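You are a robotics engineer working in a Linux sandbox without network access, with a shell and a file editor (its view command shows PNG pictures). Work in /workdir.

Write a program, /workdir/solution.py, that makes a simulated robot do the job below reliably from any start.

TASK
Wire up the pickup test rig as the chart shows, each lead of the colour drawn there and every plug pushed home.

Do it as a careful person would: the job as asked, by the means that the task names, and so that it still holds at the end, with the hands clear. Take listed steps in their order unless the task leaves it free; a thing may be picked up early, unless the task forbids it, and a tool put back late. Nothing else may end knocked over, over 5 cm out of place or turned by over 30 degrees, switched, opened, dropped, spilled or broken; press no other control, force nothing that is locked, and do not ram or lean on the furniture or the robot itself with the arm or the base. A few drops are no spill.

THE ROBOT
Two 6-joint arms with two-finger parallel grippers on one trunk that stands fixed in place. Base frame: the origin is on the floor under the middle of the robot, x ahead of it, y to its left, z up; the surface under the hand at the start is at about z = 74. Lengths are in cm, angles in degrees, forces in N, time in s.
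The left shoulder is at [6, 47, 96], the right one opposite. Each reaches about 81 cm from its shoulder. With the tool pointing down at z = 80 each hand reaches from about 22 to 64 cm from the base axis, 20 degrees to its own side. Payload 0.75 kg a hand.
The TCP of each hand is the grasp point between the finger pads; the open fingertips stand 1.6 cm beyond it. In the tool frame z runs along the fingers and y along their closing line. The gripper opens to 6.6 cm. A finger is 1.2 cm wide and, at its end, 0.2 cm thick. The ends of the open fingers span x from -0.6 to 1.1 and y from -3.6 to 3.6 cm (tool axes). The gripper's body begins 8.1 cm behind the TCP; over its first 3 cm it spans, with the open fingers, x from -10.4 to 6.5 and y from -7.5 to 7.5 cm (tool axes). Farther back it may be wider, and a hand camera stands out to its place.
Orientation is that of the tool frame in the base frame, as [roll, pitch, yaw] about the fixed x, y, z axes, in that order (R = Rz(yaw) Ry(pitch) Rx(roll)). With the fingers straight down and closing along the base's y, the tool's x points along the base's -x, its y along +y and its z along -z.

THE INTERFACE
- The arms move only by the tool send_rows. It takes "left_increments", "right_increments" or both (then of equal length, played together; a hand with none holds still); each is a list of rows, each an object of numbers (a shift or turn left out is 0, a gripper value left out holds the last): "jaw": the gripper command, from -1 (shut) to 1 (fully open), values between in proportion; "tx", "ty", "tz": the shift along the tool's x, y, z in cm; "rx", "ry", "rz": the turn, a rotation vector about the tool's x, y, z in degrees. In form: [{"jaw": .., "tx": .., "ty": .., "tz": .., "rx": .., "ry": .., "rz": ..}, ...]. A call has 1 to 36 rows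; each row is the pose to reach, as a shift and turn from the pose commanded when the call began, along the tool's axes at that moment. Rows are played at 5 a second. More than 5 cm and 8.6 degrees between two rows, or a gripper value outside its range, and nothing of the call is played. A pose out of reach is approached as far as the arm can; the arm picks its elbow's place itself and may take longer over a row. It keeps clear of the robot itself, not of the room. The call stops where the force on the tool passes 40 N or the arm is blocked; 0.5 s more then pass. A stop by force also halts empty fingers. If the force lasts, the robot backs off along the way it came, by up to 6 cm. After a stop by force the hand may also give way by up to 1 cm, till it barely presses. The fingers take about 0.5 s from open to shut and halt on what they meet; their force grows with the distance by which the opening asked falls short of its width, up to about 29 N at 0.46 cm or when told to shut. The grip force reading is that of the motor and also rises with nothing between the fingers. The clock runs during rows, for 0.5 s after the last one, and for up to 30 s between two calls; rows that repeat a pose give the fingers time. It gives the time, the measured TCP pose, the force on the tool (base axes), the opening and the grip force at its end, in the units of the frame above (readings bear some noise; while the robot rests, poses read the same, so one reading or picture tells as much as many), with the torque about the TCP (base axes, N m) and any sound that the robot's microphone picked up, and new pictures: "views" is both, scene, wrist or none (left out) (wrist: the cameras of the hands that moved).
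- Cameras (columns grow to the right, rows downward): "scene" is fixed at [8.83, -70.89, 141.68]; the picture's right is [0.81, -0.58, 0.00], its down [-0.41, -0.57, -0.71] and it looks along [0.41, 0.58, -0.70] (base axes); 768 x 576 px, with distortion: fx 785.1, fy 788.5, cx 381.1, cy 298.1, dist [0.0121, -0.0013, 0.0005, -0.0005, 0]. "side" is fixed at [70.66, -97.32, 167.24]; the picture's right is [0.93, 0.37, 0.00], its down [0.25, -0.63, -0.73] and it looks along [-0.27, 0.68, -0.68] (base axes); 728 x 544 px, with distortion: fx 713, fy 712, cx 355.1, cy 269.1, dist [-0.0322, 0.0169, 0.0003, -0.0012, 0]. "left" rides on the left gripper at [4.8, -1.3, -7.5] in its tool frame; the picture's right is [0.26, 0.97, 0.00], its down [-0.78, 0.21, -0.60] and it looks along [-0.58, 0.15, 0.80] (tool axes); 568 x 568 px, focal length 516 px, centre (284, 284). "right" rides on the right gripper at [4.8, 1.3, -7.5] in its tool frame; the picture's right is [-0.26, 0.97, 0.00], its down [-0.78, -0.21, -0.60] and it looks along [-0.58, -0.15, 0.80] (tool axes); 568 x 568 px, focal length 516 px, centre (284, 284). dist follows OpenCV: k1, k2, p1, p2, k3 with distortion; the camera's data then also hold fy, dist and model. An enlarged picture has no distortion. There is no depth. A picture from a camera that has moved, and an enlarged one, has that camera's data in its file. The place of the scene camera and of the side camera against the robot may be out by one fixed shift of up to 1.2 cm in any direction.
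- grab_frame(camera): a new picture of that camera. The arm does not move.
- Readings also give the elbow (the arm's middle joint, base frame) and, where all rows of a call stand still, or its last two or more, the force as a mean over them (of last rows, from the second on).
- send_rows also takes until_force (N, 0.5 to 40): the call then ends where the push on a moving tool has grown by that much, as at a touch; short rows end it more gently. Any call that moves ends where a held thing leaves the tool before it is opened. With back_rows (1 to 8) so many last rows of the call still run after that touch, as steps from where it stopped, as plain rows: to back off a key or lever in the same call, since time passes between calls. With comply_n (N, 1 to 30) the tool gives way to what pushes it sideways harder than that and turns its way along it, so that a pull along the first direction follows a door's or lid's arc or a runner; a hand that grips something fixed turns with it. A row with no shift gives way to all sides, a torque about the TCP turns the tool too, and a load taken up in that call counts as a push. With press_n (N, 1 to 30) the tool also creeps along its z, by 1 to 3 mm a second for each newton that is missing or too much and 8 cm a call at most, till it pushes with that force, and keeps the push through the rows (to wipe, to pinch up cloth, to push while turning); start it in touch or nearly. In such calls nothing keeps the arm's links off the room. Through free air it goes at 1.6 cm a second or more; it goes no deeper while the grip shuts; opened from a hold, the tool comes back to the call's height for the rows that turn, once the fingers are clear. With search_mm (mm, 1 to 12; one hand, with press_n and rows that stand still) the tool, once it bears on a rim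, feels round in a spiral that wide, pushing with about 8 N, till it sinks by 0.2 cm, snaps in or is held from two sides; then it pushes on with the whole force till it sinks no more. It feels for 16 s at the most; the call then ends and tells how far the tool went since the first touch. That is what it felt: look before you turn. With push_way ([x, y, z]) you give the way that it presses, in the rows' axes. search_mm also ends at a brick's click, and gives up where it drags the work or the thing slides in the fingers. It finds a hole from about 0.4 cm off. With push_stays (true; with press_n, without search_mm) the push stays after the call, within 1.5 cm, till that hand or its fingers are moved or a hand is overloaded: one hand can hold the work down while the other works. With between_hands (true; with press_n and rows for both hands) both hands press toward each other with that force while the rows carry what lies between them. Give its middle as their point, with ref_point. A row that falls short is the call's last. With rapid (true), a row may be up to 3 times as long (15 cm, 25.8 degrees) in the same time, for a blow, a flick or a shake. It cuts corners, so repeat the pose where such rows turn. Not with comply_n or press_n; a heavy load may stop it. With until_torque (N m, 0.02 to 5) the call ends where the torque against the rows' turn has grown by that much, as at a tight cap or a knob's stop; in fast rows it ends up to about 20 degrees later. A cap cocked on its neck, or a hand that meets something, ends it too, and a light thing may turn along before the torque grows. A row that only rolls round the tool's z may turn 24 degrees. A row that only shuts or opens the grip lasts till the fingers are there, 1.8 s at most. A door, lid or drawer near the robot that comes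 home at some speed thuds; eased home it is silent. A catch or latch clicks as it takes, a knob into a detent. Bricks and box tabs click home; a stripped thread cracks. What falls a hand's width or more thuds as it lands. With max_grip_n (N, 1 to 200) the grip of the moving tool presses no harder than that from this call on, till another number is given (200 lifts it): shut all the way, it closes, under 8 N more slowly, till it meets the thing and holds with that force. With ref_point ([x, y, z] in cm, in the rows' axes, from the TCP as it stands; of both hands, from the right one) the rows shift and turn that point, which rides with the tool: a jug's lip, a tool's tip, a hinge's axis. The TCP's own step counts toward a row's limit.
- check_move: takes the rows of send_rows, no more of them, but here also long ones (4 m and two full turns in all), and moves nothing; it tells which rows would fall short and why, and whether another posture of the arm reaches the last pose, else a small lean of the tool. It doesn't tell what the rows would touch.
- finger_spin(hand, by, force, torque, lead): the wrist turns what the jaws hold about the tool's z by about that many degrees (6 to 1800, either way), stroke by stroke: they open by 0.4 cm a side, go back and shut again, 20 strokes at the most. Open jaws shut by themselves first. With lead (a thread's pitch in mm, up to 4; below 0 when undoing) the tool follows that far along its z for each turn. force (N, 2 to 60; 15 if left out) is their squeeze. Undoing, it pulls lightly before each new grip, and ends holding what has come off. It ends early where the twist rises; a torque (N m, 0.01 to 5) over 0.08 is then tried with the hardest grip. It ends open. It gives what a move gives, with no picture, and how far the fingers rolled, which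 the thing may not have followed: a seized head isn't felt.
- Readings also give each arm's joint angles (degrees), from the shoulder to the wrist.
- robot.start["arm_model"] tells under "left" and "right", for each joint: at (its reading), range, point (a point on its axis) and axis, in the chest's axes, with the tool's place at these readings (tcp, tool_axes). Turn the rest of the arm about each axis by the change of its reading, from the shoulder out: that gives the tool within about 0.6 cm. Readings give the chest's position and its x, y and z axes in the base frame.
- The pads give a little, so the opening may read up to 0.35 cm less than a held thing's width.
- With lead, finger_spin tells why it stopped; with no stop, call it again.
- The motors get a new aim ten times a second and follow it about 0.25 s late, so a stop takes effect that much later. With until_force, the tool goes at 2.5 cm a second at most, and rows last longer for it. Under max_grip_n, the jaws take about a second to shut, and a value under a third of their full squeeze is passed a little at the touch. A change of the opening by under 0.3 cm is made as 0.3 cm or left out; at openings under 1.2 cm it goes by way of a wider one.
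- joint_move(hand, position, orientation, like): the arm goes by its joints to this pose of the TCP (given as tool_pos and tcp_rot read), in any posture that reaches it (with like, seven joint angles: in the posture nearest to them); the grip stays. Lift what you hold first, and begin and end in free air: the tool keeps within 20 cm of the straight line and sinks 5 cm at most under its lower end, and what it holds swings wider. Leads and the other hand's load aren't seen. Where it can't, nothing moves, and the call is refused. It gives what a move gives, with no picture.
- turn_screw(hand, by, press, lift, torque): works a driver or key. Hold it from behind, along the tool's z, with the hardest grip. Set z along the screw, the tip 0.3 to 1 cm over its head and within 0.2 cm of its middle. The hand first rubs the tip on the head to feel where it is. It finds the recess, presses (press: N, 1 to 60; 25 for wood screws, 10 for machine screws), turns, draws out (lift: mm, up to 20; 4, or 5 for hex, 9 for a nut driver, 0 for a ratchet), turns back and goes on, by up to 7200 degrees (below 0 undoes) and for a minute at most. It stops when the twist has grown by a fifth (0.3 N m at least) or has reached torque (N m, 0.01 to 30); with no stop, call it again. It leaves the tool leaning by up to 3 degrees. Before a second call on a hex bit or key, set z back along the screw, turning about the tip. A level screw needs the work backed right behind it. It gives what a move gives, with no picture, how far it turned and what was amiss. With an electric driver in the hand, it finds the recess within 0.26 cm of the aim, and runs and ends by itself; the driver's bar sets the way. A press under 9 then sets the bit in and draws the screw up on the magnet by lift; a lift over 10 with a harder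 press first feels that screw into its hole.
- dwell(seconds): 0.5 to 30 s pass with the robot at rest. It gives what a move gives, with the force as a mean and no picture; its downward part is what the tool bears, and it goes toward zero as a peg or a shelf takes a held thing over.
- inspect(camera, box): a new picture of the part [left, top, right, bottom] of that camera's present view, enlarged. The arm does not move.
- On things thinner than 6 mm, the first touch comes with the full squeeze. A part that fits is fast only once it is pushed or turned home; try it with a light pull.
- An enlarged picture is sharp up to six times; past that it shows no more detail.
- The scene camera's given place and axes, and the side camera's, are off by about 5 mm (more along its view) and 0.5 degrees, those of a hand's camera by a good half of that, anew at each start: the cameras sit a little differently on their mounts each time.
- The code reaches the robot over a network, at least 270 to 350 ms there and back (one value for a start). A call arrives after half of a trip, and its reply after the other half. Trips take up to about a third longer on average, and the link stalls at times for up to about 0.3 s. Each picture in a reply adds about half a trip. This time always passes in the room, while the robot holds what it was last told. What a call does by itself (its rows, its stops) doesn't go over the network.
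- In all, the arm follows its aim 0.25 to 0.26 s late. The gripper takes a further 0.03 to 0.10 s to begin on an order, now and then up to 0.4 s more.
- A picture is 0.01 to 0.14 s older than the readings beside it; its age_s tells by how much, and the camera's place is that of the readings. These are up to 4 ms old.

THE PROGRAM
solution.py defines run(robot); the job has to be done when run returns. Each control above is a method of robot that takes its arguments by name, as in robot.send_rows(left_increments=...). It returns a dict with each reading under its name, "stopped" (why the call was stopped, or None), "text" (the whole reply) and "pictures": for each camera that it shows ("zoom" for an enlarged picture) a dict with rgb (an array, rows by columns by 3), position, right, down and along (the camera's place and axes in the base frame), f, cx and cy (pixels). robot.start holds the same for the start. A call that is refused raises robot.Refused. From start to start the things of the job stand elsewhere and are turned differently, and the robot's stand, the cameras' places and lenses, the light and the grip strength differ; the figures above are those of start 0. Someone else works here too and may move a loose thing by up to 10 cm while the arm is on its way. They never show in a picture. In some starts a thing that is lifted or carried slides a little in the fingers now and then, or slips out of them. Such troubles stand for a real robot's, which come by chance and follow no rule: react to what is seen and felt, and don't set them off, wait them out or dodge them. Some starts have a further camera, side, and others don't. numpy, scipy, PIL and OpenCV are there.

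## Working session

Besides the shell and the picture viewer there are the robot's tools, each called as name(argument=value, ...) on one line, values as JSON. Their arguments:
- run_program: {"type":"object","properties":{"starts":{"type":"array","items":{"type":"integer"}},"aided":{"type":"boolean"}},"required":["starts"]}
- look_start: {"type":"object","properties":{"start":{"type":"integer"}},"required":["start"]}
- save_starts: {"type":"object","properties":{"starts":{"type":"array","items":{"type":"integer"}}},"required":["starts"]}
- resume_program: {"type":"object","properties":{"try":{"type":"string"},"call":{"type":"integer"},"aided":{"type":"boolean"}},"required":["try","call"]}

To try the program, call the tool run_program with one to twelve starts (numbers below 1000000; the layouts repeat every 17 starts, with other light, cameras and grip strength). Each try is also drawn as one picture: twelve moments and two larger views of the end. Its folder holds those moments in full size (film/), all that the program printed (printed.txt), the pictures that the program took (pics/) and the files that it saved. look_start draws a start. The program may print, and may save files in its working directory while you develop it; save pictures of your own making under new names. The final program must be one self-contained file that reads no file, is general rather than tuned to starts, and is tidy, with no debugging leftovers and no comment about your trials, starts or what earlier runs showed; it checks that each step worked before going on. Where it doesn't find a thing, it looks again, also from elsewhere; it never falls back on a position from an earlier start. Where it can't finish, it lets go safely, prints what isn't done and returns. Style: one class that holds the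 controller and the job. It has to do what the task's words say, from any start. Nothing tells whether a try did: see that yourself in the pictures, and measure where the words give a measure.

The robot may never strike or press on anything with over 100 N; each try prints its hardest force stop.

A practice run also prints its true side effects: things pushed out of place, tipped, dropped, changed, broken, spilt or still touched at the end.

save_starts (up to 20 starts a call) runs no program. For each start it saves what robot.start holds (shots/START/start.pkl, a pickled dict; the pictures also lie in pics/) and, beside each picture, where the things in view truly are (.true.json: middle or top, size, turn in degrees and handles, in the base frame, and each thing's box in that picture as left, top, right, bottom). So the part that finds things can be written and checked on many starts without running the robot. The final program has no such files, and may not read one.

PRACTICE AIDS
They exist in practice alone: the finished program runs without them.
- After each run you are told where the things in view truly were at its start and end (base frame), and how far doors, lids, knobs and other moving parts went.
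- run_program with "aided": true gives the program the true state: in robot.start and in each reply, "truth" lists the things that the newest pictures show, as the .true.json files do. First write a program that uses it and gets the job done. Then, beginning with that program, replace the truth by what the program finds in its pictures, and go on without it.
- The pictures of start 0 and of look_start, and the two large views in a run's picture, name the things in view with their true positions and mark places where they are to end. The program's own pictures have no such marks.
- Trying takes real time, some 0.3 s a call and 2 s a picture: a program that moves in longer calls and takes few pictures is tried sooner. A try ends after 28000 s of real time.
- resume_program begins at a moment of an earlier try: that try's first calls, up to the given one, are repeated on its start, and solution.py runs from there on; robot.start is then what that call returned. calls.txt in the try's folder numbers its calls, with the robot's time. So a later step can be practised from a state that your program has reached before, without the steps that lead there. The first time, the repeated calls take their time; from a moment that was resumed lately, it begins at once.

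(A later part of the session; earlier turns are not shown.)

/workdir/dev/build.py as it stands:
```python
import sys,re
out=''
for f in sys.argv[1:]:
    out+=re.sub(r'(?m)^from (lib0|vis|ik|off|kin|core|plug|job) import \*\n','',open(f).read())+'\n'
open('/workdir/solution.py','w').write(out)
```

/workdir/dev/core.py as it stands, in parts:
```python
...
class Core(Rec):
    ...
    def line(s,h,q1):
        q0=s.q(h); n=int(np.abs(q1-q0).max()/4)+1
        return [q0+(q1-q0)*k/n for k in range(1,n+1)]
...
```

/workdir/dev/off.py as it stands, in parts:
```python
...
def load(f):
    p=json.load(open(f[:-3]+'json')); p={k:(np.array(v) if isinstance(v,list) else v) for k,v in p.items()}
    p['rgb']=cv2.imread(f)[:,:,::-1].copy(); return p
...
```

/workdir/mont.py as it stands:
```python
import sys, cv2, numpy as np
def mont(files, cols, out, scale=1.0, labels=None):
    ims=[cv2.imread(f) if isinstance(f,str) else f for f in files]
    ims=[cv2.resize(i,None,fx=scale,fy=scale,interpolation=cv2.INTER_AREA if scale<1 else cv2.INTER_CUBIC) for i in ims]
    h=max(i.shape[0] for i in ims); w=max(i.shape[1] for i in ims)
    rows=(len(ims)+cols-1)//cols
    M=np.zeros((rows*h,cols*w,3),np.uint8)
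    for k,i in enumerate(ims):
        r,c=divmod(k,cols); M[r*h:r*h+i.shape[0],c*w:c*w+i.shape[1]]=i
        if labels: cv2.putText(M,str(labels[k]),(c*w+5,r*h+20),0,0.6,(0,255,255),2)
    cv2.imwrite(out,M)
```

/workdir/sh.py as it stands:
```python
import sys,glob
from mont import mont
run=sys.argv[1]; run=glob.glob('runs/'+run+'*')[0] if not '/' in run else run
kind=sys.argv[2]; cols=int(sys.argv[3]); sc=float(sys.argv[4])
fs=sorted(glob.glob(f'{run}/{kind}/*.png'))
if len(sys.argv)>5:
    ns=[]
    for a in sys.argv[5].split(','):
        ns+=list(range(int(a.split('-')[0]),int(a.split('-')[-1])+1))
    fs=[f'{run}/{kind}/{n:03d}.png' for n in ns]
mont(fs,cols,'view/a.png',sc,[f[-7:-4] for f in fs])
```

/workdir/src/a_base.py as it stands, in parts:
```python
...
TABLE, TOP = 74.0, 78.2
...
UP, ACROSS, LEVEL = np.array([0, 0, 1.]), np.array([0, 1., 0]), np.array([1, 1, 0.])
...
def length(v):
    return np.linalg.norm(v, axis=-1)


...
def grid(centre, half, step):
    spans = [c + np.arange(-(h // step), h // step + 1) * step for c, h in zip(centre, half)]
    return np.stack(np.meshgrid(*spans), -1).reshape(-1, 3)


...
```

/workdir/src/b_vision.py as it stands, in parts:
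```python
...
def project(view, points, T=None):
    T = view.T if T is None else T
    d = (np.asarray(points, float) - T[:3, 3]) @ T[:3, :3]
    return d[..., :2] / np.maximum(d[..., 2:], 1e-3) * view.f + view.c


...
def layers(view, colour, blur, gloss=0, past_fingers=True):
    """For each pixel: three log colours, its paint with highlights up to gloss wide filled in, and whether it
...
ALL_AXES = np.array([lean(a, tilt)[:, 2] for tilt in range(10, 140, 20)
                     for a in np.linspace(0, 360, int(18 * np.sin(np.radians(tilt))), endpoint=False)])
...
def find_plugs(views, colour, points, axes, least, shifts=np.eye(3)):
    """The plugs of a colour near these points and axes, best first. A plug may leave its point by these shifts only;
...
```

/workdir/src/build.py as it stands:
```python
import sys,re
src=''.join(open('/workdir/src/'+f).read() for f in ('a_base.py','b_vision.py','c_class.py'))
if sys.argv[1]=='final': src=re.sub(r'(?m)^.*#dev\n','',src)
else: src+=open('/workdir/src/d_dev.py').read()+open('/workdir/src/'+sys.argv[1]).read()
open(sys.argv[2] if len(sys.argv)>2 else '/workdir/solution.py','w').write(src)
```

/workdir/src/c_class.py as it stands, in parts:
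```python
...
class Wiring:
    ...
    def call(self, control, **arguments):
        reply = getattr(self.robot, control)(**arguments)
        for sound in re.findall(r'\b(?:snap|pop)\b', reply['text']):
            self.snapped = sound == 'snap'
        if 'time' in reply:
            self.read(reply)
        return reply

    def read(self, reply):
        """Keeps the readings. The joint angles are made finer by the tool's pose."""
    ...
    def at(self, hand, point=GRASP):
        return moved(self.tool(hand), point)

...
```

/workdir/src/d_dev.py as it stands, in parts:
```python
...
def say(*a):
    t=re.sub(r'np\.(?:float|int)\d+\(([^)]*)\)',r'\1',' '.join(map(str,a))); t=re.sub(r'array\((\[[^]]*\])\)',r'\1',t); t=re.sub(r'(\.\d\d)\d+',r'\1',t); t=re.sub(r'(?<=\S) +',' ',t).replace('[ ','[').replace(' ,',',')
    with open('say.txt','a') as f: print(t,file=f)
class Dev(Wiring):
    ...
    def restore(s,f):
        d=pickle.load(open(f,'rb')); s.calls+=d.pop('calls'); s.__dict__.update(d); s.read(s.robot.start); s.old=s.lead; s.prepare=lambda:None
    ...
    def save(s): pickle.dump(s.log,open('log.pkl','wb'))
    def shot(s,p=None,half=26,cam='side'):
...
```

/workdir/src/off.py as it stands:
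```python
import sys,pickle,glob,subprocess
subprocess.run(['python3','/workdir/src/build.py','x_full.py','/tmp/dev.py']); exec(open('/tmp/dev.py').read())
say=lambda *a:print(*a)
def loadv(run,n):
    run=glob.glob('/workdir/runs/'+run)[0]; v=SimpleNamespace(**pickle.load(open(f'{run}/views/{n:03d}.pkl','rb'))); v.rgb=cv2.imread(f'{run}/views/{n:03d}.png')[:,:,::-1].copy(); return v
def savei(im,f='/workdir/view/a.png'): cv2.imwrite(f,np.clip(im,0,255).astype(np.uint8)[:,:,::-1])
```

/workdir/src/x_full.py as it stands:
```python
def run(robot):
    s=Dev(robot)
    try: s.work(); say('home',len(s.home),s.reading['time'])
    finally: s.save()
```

View /workdir/view/a.png

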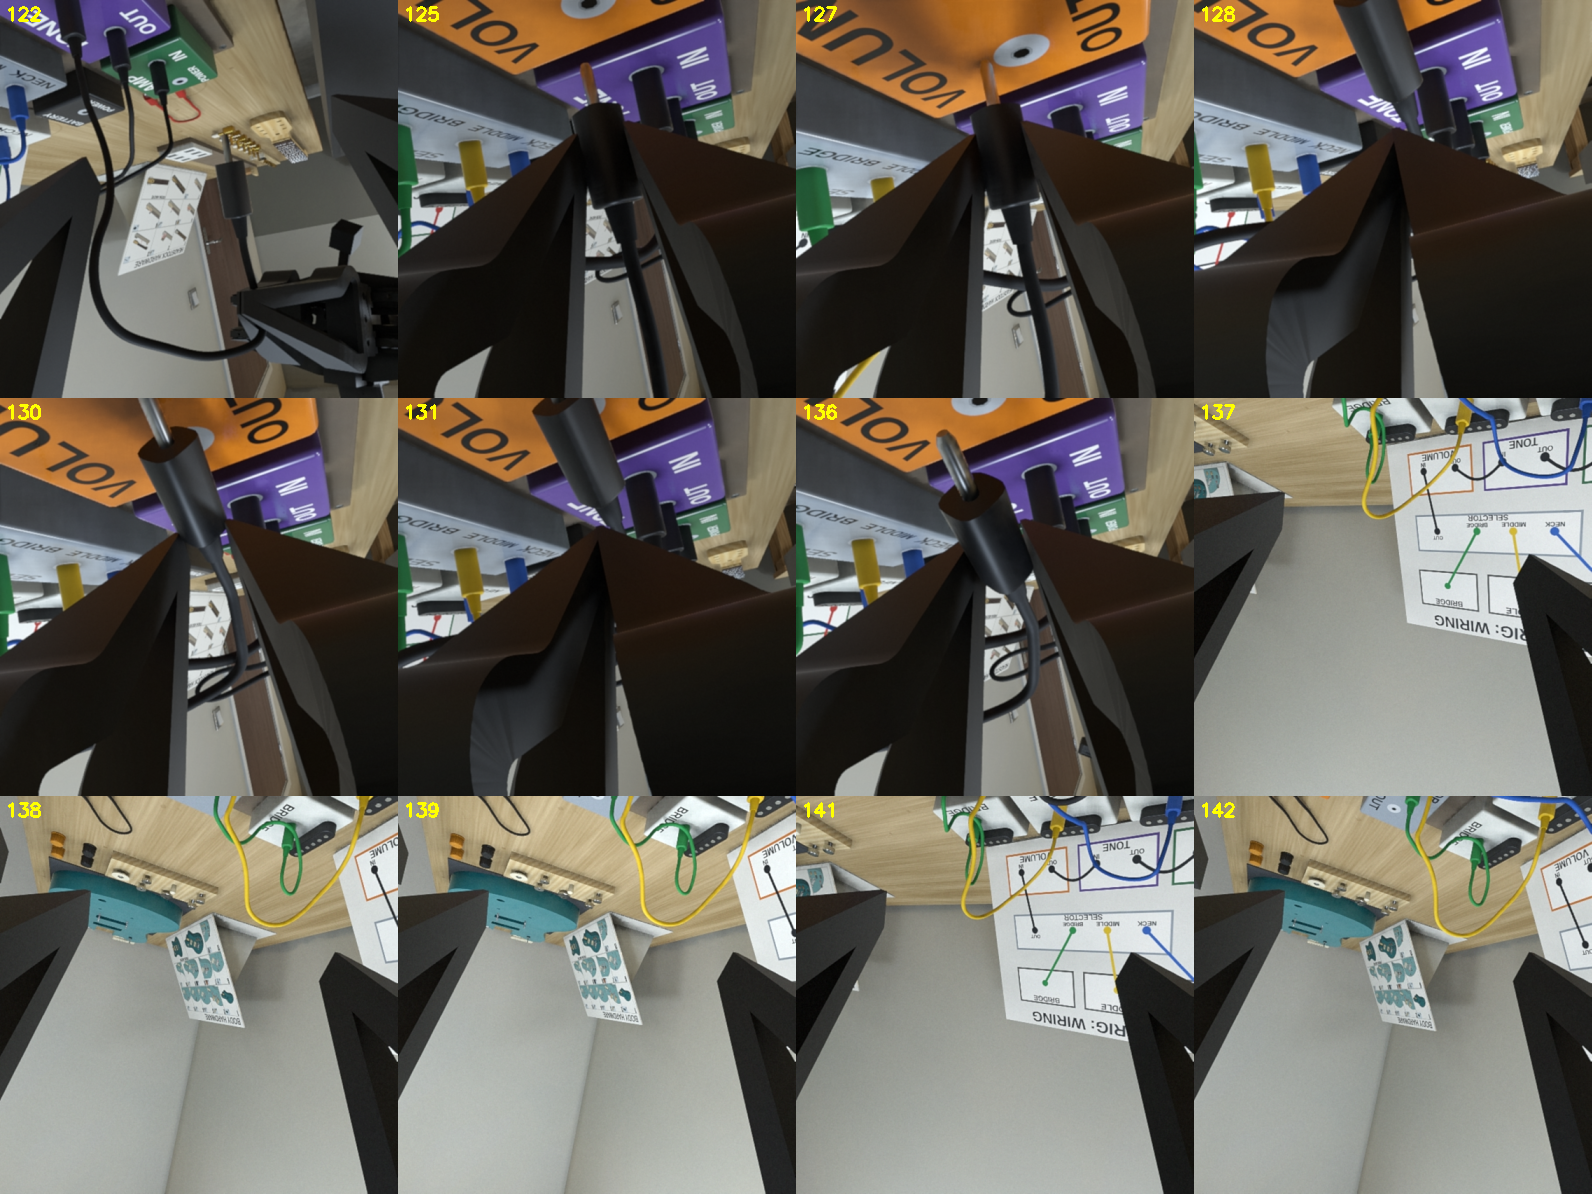

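```bash
cd /workdir/src && ls ../runs/032_start0/states | tr '\n' ' ' && cat > x_look.py <<'E'
def run(robot):
    s=Dev(robot); s.restore('/workdir/runs/032_start0/states/0494.pkl')
    try:
        p=s.at('right')-UP*10
        s.shot(p,22,'side'); s.shot(p,22,'scene')
        o=s.call('grab_frame',camera='side')
        for t in o['truth']:
            if 'black' in str(t): say(t)
        say(s.at('right'))
    finally: s.save()
E
python3 build.py x_look.py
```

```text
0024.pkl 0036.pkl 0044.pkl 0068.pkl 0079.pkl 0101.pkl 0113.pkl 0121.pkl 0142.pkl 0152.pkl 0172.pkl 0184.pkl 0192.pkl 0212.pkl 0223.pkl 0244.pkl 0256.pkl 0264.pkl 0304.pkl 0315.pkl 0335.pkl 0346.pkl 0354.pkl 0375.pkl 0386.pkl 0450.pkl 0459.pkl 0464.pkl 0468.pkl 0482.pkl 0494.pkl 0506.pkl 0523.pkl 0545.pkl 0575.pkl 0597.pkl 0614.pkl 0636.pkl 0653.pkl 0675.pkl 0687.pkl 0695.pkl 0714.pkl 0726.pkl 0762.pkl 0774.pkl 0782.pkl 0802.pkl 0813.pkl 0853.pkl 0865.pkl 0882.pkl 0899.pkl 0909.pkl 0930.pkl 0940.pkl 
```

resume_program(try="032_start0", call=494, aided=true)

```text
start 0: the program ran to its end; ended at 1261 s after 7 calls; force stops 0; side effects: tr volume lead a is still touched; tr volume lead is still touched; picture: runs/033_start0/film.png
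truly, at the start (base frame, cm): blue lead middle [56.1, 25.7, 74.3]; blue plug middle [57.3, 16.3, 74.6], turned 131.0 degrees; blue plug middle [53.3, 16.6, 74.6], turned 42.0 degrees; yellow lead middle [49.8, 27.4, 74.3]; yellow plug middle [48.3, 18.0, 74.6], turned 95.0 degrees; yellow plug middle [44.5, 19.4, 74.6], turned 102.0 degrees; red lead middle [38.0, 26.2, 74.3]; red plug middle [38.4, 16.9, 74.6], turned 130.0 degrees; red plug middle [34.5, 17.6, 74.6], turned 126.0 degrees; black lead middle [24.3, 25.5, 74.3]; black plug middle [26.7, 16.2, 74.6], turned 141.0 degrees; black plug middle [22.7, 16.1, 74.6], turned 122.0 degrees; green lead middle [58.6, -40.0, 74.3]; green plug middle [54.9, -31.2, 74.6], turned 82.0 degrees; green plug middle [51.7, -33.5, 74.6], turned 170.0 degrees; black lead middle [44.2, -41.9, 74.3]
truly, at the end (base frame, cm): blue lead middle [49.7, -0.8, 83.6]; blue plug middle [51.7, 4.5, 79.3], turned 76.0 degrees; blue plug middle [41.1, -2.9, 79.3], turned 93.0 degrees; yellow lead middle [47.3, -9.7, 87.3]; yellow plug middle [41.1, -7.7, 79.3], turned 133.0 degrees; yellow plug middle [51.7, -6.5, 79.3], turned 102.0 degrees; red lead middle [38.0, 26.2, 74.3]; red plug middle [38.4, 16.9, 74.6], turned 130.0 degrees; red plug middle [34.5, 17.6, 74.6], turned 126.0 degrees; black lead middle [33.5, 0.2, 85.8]; black plug middle [30.3, -4.1, 79.3], turned 78.0 degrees; black plug middle [30.3, 2.1, 79.3], turned -55.0 degrees; green lead middle [48.7, -16.2, 82.4]; green plug middle [41.1, -12.5, 79.3], turned 77.0 degrees; green plug middle [51.7, -17.5, 79.3], turned -139.0 degrees; black lead middle [37.0, -7.0, 122.0]
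```

```bash
cd /workdir && cut -c1-260 runs/033_start0/say.txt; python3 sh.py runs/033_start0 shots 2 1.1
```

```text
  shot 1
  shot 2
{'name': 'black lead', 'centre': [33.5, 0.2, 85.8], 'corners': [[30.3, 2.1, 81.6], [30.3, -4.1, 81.6], [38.7, 1.1, 87.7], [37.9, 2.8, 86.9]], 'top_z': 88.1}
{'name': 'black plug', 'centre': [30.3, -4.1, 79.3], 'size': [1.2, 1.2, 5.0], 'yaw': 78.0, 'tilt': 1, 'foot_top_z': [76.8, 81.8]}
{'name': 'black plug', 'centre': [30.3, 2.1, 79.3], 'size': [1.2, 1.2, 5.0], 'yaw': -55.0, 'tilt': 1, 'foot_top_z': [76.8, 81.8]}
{'name': 'black lead', 'centre': [37.0, -7.0, 122.0], 'corners': [[33.2, -6.1, 120.2], [41.0, -8.8, 118.8], [41.5, -8.4, 120.1], [34.3, -4.6, 125.3]], 'top_z': 125.5}
[34.21 -4.78 121.19]
```

View /workdir/view/a.png

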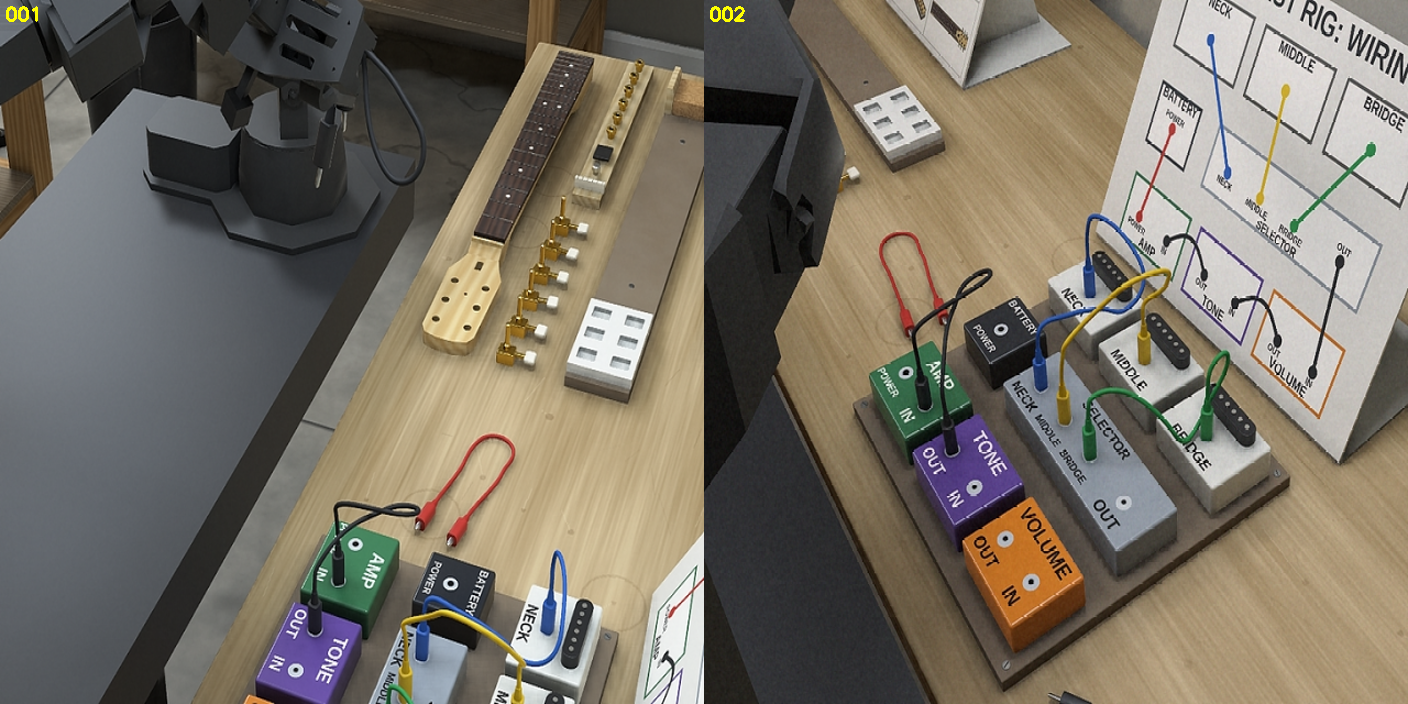

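```bash
cd /workdir && python3 - <<'E'
import glob,pickle,re,collections
n=0
for f in sorted(glob.glob('runs/*/log.pkl')):
    try: L=pickle.load(open(f,'rb'))
    except Exception as e: continue
    if len(L)<200: continue
    n+=1
    for k,(name,a,o) in enumerate(L):
        s=o.get('stopped'); t=o.get('text','')
        if (s and 'force' not in s and 'blocked' not in s) or 'thud' in t:
            print(f.split('/')[1],k,round(o.get('time',0)),(s or '')[:90],'THUD' if 'thud' in t else '',[ (o[h+'_tool_pos'],o[h+'_gripper_width']) for h in ('left','right')])
print(n)
E
```

```text
026_start7 262 625  THUD [([45.99, 4.89, 115.55], 3.98), ([44.53, -7.49, 121.26], 4.01)]
027_start7 94 218  THUD [([35.83, 61.0, 104.86], 4.0), ([39.63, 5.6, 105.11], 4.01)]
028_start25 366 882 stopped in row 3 (right hand): the held thing left the tool; the commanded pose is now the  [([37.89, -4.65, 95.77], 0.0), ([40.41, -14.78, 81.9], 0.0)]
028_start28 146 390  THUD [([43.8, 4.3, 122.14], 3.98), ([44.57, -6.5, 112.79], 0.0)]
029_start19 221 590  THUD [([52.43, 11.21, 106.57], 3.02), ([33.65, -62.21, 105.17], 3.0)]
24
```

```bash
cd /workdir && grep -h "FAIL\|lost\|slip" runs/02[5-8]_start*/say.txt | cut -c1-110 | sed 's/call.*//' | sort | uniq -c | sort -rn | head -20; python3 - <<'E'
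import glob,pickle
# width drops to <0.8 from >0.9 without a jaw command
for f in sorted(glob.glob('/workdir/runs/0[23]*/log.pkl')):
    try: L=pickle.load(open(f,'rb'))
    except Exception as e: continue
    prev={}
    for k,(name,a,o) in enumerate(L):
        for h in ('left','right'):
            if h+'_gripper_width' not in o: continue
            w=o[h+'_gripper_width']; rows=a.get(h+'_increments') or []
            jaw=any('jaw' in r for r in rows)
            if h in prev and .9<prev[h][0]<1.4 and w<.8 and not jaw: print(f.split('/')[3],k,h,prev[h],w,o[h+'_tool_pos'],(o.get('stopped') or '')[:60])
            prev[h]=(w,o[h+'_tool_pos'])
E
```

```text
     11 FAIL no hanging plug 
      8 FAIL no cord 
      4 FAIL plug gone
      3 FAIL no plug in the left hand: 2.24 
      3 FAIL loose end 
      2 FAIL no entry 
      1 FAIL stopped in row 8 (left hand): the force on the tool passed its limit at 52 N (the readings are from after
      1 FAIL stopped in row 5 (left hand): the force on the tool passed its limit at 45 N (the readings are from after
      1 FAIL stopped in row 4 (right hand): the force on the tool passed its limit at 43 N (the readings are from afte
      1 FAIL stopped in row 4 (left hand): the force on the tool passed its limit at 46 N (the readings are from after
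      1 FAIL stopped in row 4 (left hand): the force on the tool passed its limit at 44 N (the readings are from after
      1 FAIL stopped in row 4 (left hand): the force on the tool passed its limit at 43 N (the readings are from after
      1 FAIL stopped in row 3 (right hand): the held thing left the tool; the commanded pose is now the measured one c
      1 FAIL stopped in row 3 (left hand): the force on the tool passed its limit at 47 N (the readings are from after
      1 FAIL stopped in row 2 (left hand): the force on the tool passed its limit at 46 N (the readings are from after
      1 FAIL stopped in row 14 (left hand): the force on the tool passed its limit at 40 N (the readings are from afte
      1 FAIL stopped in row 1 (right hand): the force on the tool passed its limit at 40 N (the readings are from afte
      1 FAIL plug out of reach
      1 FAIL plug fell 
      1 FAIL out of reach right [51.36 -2.13 85.2 ]
028_start25 366 right (1.1, [39.25, -12.47, 85.44]) 0.0 [40.41, -14.78, 81.9] stopped in row 3 (right hand): the held thing left the tool;
```

```bash
cd /workdir && cat > ins2.py <<'E'
import sys,glob,re
rows=[]
for pat in sys.argv[1:]:
  for d in sorted(glob.glob('runs/'+pat+'_start*')):
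    cur=None
    for l in open(d+'/say.txt'):
        x=[float(v) for v in re.findall(r'-?\d+\.?\d*',l)]
        if l.startswith('  approach'):
            cur=dict(run=d[5:],name=' '.join(w for w in l.split()[1:3] if w[0].isalpha()),az=x[0],w=None,n=0,sl=0,snap=0,mid=None); rows.append(cur)
        elif cur is None: continue
        elif l.startswith('  in hand'): cur['mid']=x[1:4]; cur['tilt']=x[7]; cur['sc']=x[9]
        elif l.startswith('  dry'): cur['q']=x[8:14]
        elif l.startswith('   press') and x[0]>5.5:
            if cur['w'] is None: cur['w']=x[-1]
            if not cur['snap']: cur['n']+=1
        elif 'sleeve' in l: cur['sl']+=1
        elif 'snap' in l and 'TEXT' in l: cur['snap']=1
rows=[r for r in rows if r['mid'] and r['w']]
for r in sorted(rows,key=lambda r:-r['n'])[:22]:
    m=r['mid']; print(r['run'],f"{r['name']:16} az{r['az']:4.0f} n{r['n']:3} sl{r['sl']} snap{r['snap']} w{r['w']} along{(m[0]-.05)*.766+(m[2]-1)*.643:5.2f} shallow{(m[2]-1)*.766-(m[0]-.05)*.643:5.2f} t{r['tilt']:.0f} sc{r['sc']} q5={r['q'][4]:.0f} q3={r['q'][2]:.0f}")
import numpy as np
W=np.array([r['w'] for r in rows]); N=np.array([r['n'] for r in rows])
for lo,hi in ((0,1.1),(1.1,1.15),(1.15,1.2),(1.2,2)): k=(W>=lo)&(W<hi); print(lo,hi,k.sum(),N[k].mean() if k.any() else 0,(N[k]>6).sum())
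print(len(rows))
E
python3 ins2.py 029 032
```

```text
032_start27 volume out       az  25 n 22 sl2 snap0 w1.22 along 0.10 shallow 0.01 t50 sc0.73 q5=-31 q3=116
032_start0 tone out         az -94 n 15 sl1 snap1 w1.08 along 0.25 shallow 0.03 t52 sc0.75 q5=34 q3=102
032_start19 middle pickup    az  64 n 15 sl1 snap1 w1.1 along 0.15 shallow-0.11 t50 sc0.71 q5=35 q3=49
029_start19 selector middle  az  58 n 12 sl1 snap1 w1.22 along 0.44 shallow-0.32 t50 sc0.69 q5=15 q3=88
029_start19 neck pickup      az -58 n 11 sl1 snap1 w1.12 along 0.08 shallow-0.08 t52 sc0.7 q5=33 q3=67
032_start0 volume out       az  78 n 10 sl6 snap0 w1.24 along 0.26 shallow 0.07 t49 sc0.68 q5=32 q3=140
032_start0 volume in        az  78 n 10 sl1 snap1 w1.21 along-0.40 shallow 0.05 t49 sc0.7 q5=39 q3=145
032_start22 middle pickup    az -56 n 10 sl3 snap1 w1.08 along 0.53 shallow 0.04 t51 sc0.71 q5=27 q3=48
032_start22 bridge pickup    az  62 n  8 sl0 snap1 w1.21 along 0.21 shallow-0.00 t43 sc0.5 q5=37 q3=67
032_start19 battery          az -68 n  6 sl0 snap1 w1.08 along 0.44 shallow 0.02 t51 sc0.62 q5=36 q3=95
029_start19 middle pickup    az  63 n  5 sl0 snap1 w1.08 along 0.03 shallow 0.00 t49 sc0.67 q5=35 q3=48
029_start27 volume in        az  82 n  4 sl0 snap1 w1.22 along 0.20 shallow 0.02 t50 sc0.7 q5=34 q3=122
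032_start0 tone in          az  87 n  4 sl0 snap1 w1.08 along 0.53 shallow 0.10 t51 sc0.66 q5=36 q3=128
032_start0 tone in          az  52 n  4 sl0 snap1 w1.09 along 0.53 shallow 0.07 t51 sc0.7 q5=-25 q3=137
032_start22 amp power        az -76 n  4 sl0 snap1 w1.21 along 0.04 shallow-0.00 t46 sc0.63 q5=29 q3=117
029_start19 tone out         az -82 n  3 sl0 snap1 w1.08 along 0.34 shallow-0.03 t51 sc0.7 q5=35 q3=97
029_start19 amp power        az -79 n  3 sl0 snap1 w1.23 along 0.18 shallow-0.10 t46 sc0.66 q5=36 q3=113
029_start27 selector neck    az -79 n  3 sl0 snap1 w1.09 along 0.48 shallow 0.34 t50 sc0.65 q5=35 q3=99
029_start27 tone out         az -24 n  3 sl0 snap1 w1.09 along 0.26 shallow 0.12 t51 sc0.74 q5=-35 q3=119
029_start27 battery          az -67 n  3 sl0 snap1 w1.09 along 0.37 shallow 0.03 t51 sc0.67 q5=32 q3=116
029_start27 amp power        az -70 n  3 sl0 snap1 w1.22 along 0.23 shallow-0.06 t50 sc0.71 q5=-34 q3=136
032_start0 middle pickup    az -74 n  3 sl0 snap1 w1.09 along 0.35 shallow 0.09 t51 sc0.7 q5=33 q3=58
0 1.1 41 3.097560975609756 2
1.1 1.15 10 3.8 2
1.15 1.2 4 2.0 0
1.2 2 32 3.78125 5
87
```

```bash
cd /workdir; for d in runs/032_* runs/028_start2[0-3]; do echo $d $(stat -c %y $d/views/001.png $d/log.pkl $d/film.png 2>/dev/null| cut -c12-19); done; nproc; sed -n 405,430p runs/032_start0/say.txt | cut -c1-200; python3 sh.py runs/032_start0 views 4 0.7 277-288
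```

```text
runs/032_start0 22:06:19 22:49:44 00:00:00
runs/032_start19 22:06:18 22:23:26 00:00:00
runs/032_start22 22:06:18 22:23:10 00:00:00
runs/032_start27 22:06:19 22:23:50 00:00:00
runs/028_start20 20:13:38 20:18:24 00:00:00
runs/028_start21 20:13:55 20:30:25 00:00:00
runs/028_start22 20:14:07 20:29:38 00:00:00
runs/028_start23 20:13:51 20:28:47 00:00:00
2
== namespace(colour='black', sockets=('tone in', 'volume out'), side='right', worker='right', helper='left', carried=False, askew=False, tried=[]) t 2436.7
 step black [] [] None None call 853 t 2436.7
  table views [270, 271, 272]
  found [([41.63, -32.1, 74.6 ], [-0.66, -0.75, 0. ], 0.69), ([40.56, -36.6, 74.6 ], [-0.56, -0.83, 0. ], 0.67)]
  option -9.1 [40.56 -36.6 74.6 ] plug right
  pick view 273 [([0.03, 0.03, 0. ], 0.63)]
  pick view 274 [([0.03, 0., 0. ], 0.64)]
  closed 1.1 opening 3.4 at [0.18 -0.16 -0.03]
 step black [] [] plug None call 865 t 2469.4
  hanging [275, 276] []
  hanging [277, 278] [([-0.59, -1.41, 6.86], [0.57, 0.64, -0.51], 0.67), ([-1.25, -0.83, 6.68], [-0.11, 0.86, -0.49], 0.54), ([0.26, -1.9, 6.89], [-0.25, 0.88, -0.39], 0.47)]
  hanging [279, 280] [([-0.02, -0.02, -0.02], [0.57, 0.65, -0.5 ], 0.72)]
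FAIL the left hand does not have the cord call 877 [0.0, 1.1]
  shot 19
 step black [] [] plug None call 882 t 2527.2
  hanging [282, 283] []
  hanging [284, 285] [([-0.63, -1.47, 6.54], [-0.4, 0.86, -0.32], 0.51)]
  hanging [286, 287] [([0.12, -0.43, 0.26], [0.59, 0.65, -0.47], 0.74)]
FAIL the left hand does not have the cord call 894 [0.0, 1.1]
  shot 20
 step black [] [] plug None call 899 t 2582.4
  hanging [289, 290] [([-0.56, -1.83, 6.12], [0.62, 0.64, -0.46], 0.67)]
  hanging [291, 292] [([0.16, -0.13, 0.08], [0.61, 0.63, -0.47], 0.74)]
 step black [] [] plug cord call 909 t 2614.4
  approach tone in 52.42 38.92
  in hand 297 [0.41 -0.07 1.4 ] was [0.32 -0. 1.32] tilt 50.68 50.0 0.70
```

View /workdir/view/a.png

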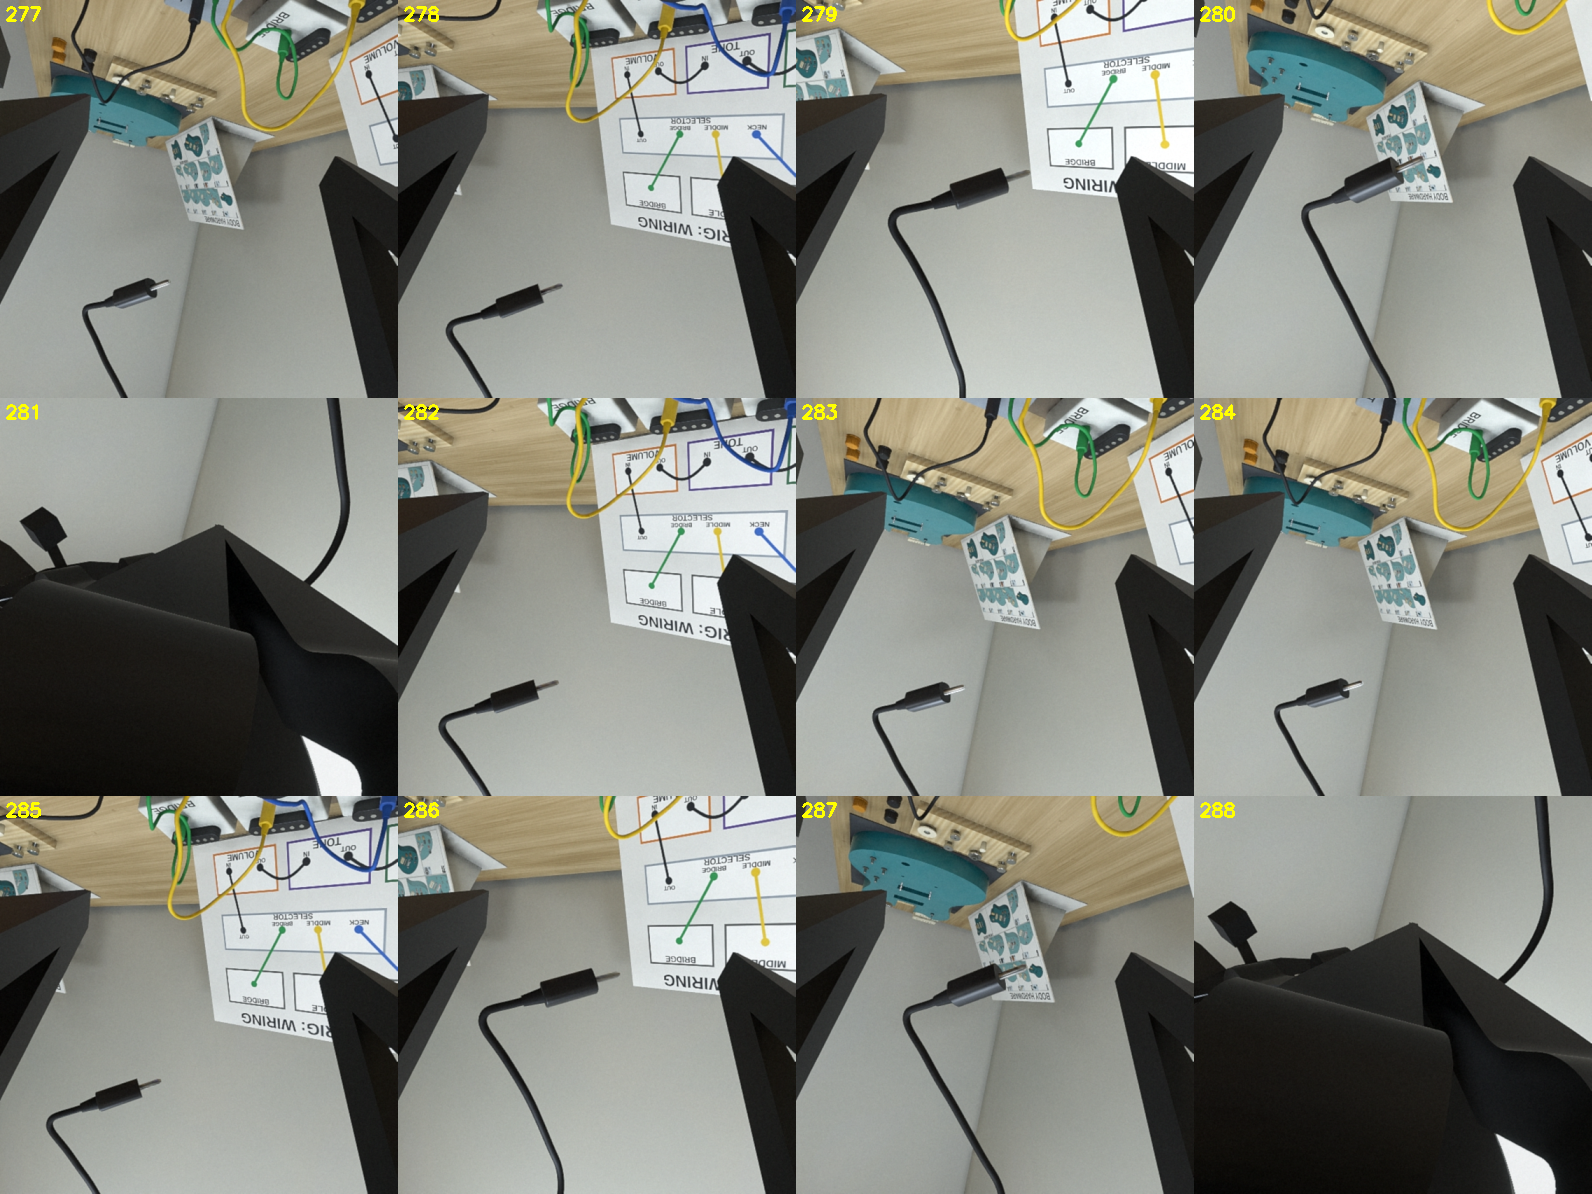

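```bash
cd /workdir && python3 - <<'E'
import glob,re,collections
S=collections.defaultdict(list)
for f in glob.glob('runs/032_*/say.txt')+glob.glob('runs/029_*/say.txt'):
    col=None; tab=False
    for l in open(f):
        if l.startswith('=='): col=re.search("colour='(\w+)'",l).group(1)
        if 'table views' in l or "found ['left'] " in l or "found ['right'] " in l: tab=True
        if 'rig views' in l: tab=False
        if l.startswith('  found') and tab: S[col]+=[float(x) for x in re.findall(r'\], (0\.\d+)\)',l)]
for c in S: print(c,sorted(S[c]))
E
cat > src/t5.py <<'E'
exec(open('/workdir/src/off.py').read())
import time
st=pickle.load(open('/workdir/runs/032_start0/states/0523.pkl','rb'))
views=[loadv('032_start0',n) for n in range(155,163)]
points = grid(np.r_[st['rig'], TABLE + 5], (24, 22, 4.4), .4)
for hole in st['holes'].values(): points = points[length((points - hole) * [1, 1, .3]) > 1.2]
t=time.time(); P=find_plugs(views,'black',points,ALL_AXES,.42); print(time.time()-t)
for p in P: print(p.middle-np.r_[st['rig'],0],p.axis,p.score)
ims=[]
for v in views:
    im=v.rgb.copy(); L=layers(v,'black',.8,12); im[...,0]=np.maximum(im[...,0],L[...,3]*160)
    for p in P:
        uv=project(v,[p.middle-p.axis*1.3,p.middle+p.axis*1.3]).astype(int); cv2.line(im,tuple(uv[0]),tuple(uv[1]),(0,255,0),2)
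    ims.append(cv2.resize(im,(400,400)))
savei(np.vstack([np.hstack(ims[:4]),np.hstack(ims[4:])]))
E
python3 src/t5.py
```

```text
yellow [0.43, 0.44, 0.45, 0.51, 0.51, 0.53, 0.53, 0.6, 0.6, 0.6, 0.62, 0.62, 0.62, 0.62, 0.63, 0.63, 0.64, 0.64, 0.65, 0.66, 0.7, 0.7, 0.7]
blue [0.61, 0.61, 0.61, 0.61, 0.63, 0.64, 0.64, 0.65, 0.66, 0.66, 0.66, 0.68, 0.68, 0.69]
green [0.61, 0.62, 0.63, 0.64, 0.64, 0.64, 0.64, 0.64, 0.64, 0.64, 0.64, 0.65]
black [0.62, 0.63, 0.64, 0.64, 0.64, 0.65, 0.65, 0.66, 0.66, 0.67, 0.67, 0.67, 0.67, 0.67, 0.67, 0.68, 0.68, 0.68, 0.68, 0.68, 0.68, 0.68, 0.68, 0.68, 0.68, 0.68, 0.68, 0.69, 0.69, 0.69, 0.69, 0.69, 0.69, 0.69, 0.69, 0.69, 0.7, 0.7, 0.7, 0.7, 0.7, 0.7, 0.7, 0.7, 0.7, 0.71, 0.71, 0.71, 0.71, 0.71, 0.71, 0.72]
red [0.6, 0.6, 0.61, 0.61, 0.62, 0.62, 0.63, 0.63, 0.63, 0.63, 0.65, 0.67]
114.69513130187988
[13.32 10.62 79.17] [0.29 0.92 0.25] 0.5073885899209797
[13.15 13.42 79.39] [ 0.37  0.32 -0.87] 0.49404590496500245
[13.1  11.5  79.91] [-0.16  0.99 -0.  ] 0.4833589030012392
[11.88 10.29 80.58] [-0.29  0.63  0.72] 0.4829788894079919
[13.6   0.78 78.69] [-0.43  0.9  -0.07] 0.4810590893415663
[12.46 12.13 80.66] [ 0.58  0.72 -0.39] 0.4749130382046174
[12.92  9.21 79.72] [-0.48 -0.87  0.1 ] 0.46570372190297826
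[13.92 11.62 78.84] [-0.05  0.98 -0.22] 0.45604812421698676<stdin>:6: SyntaxWarning: invalid escape sequence '\w'
```

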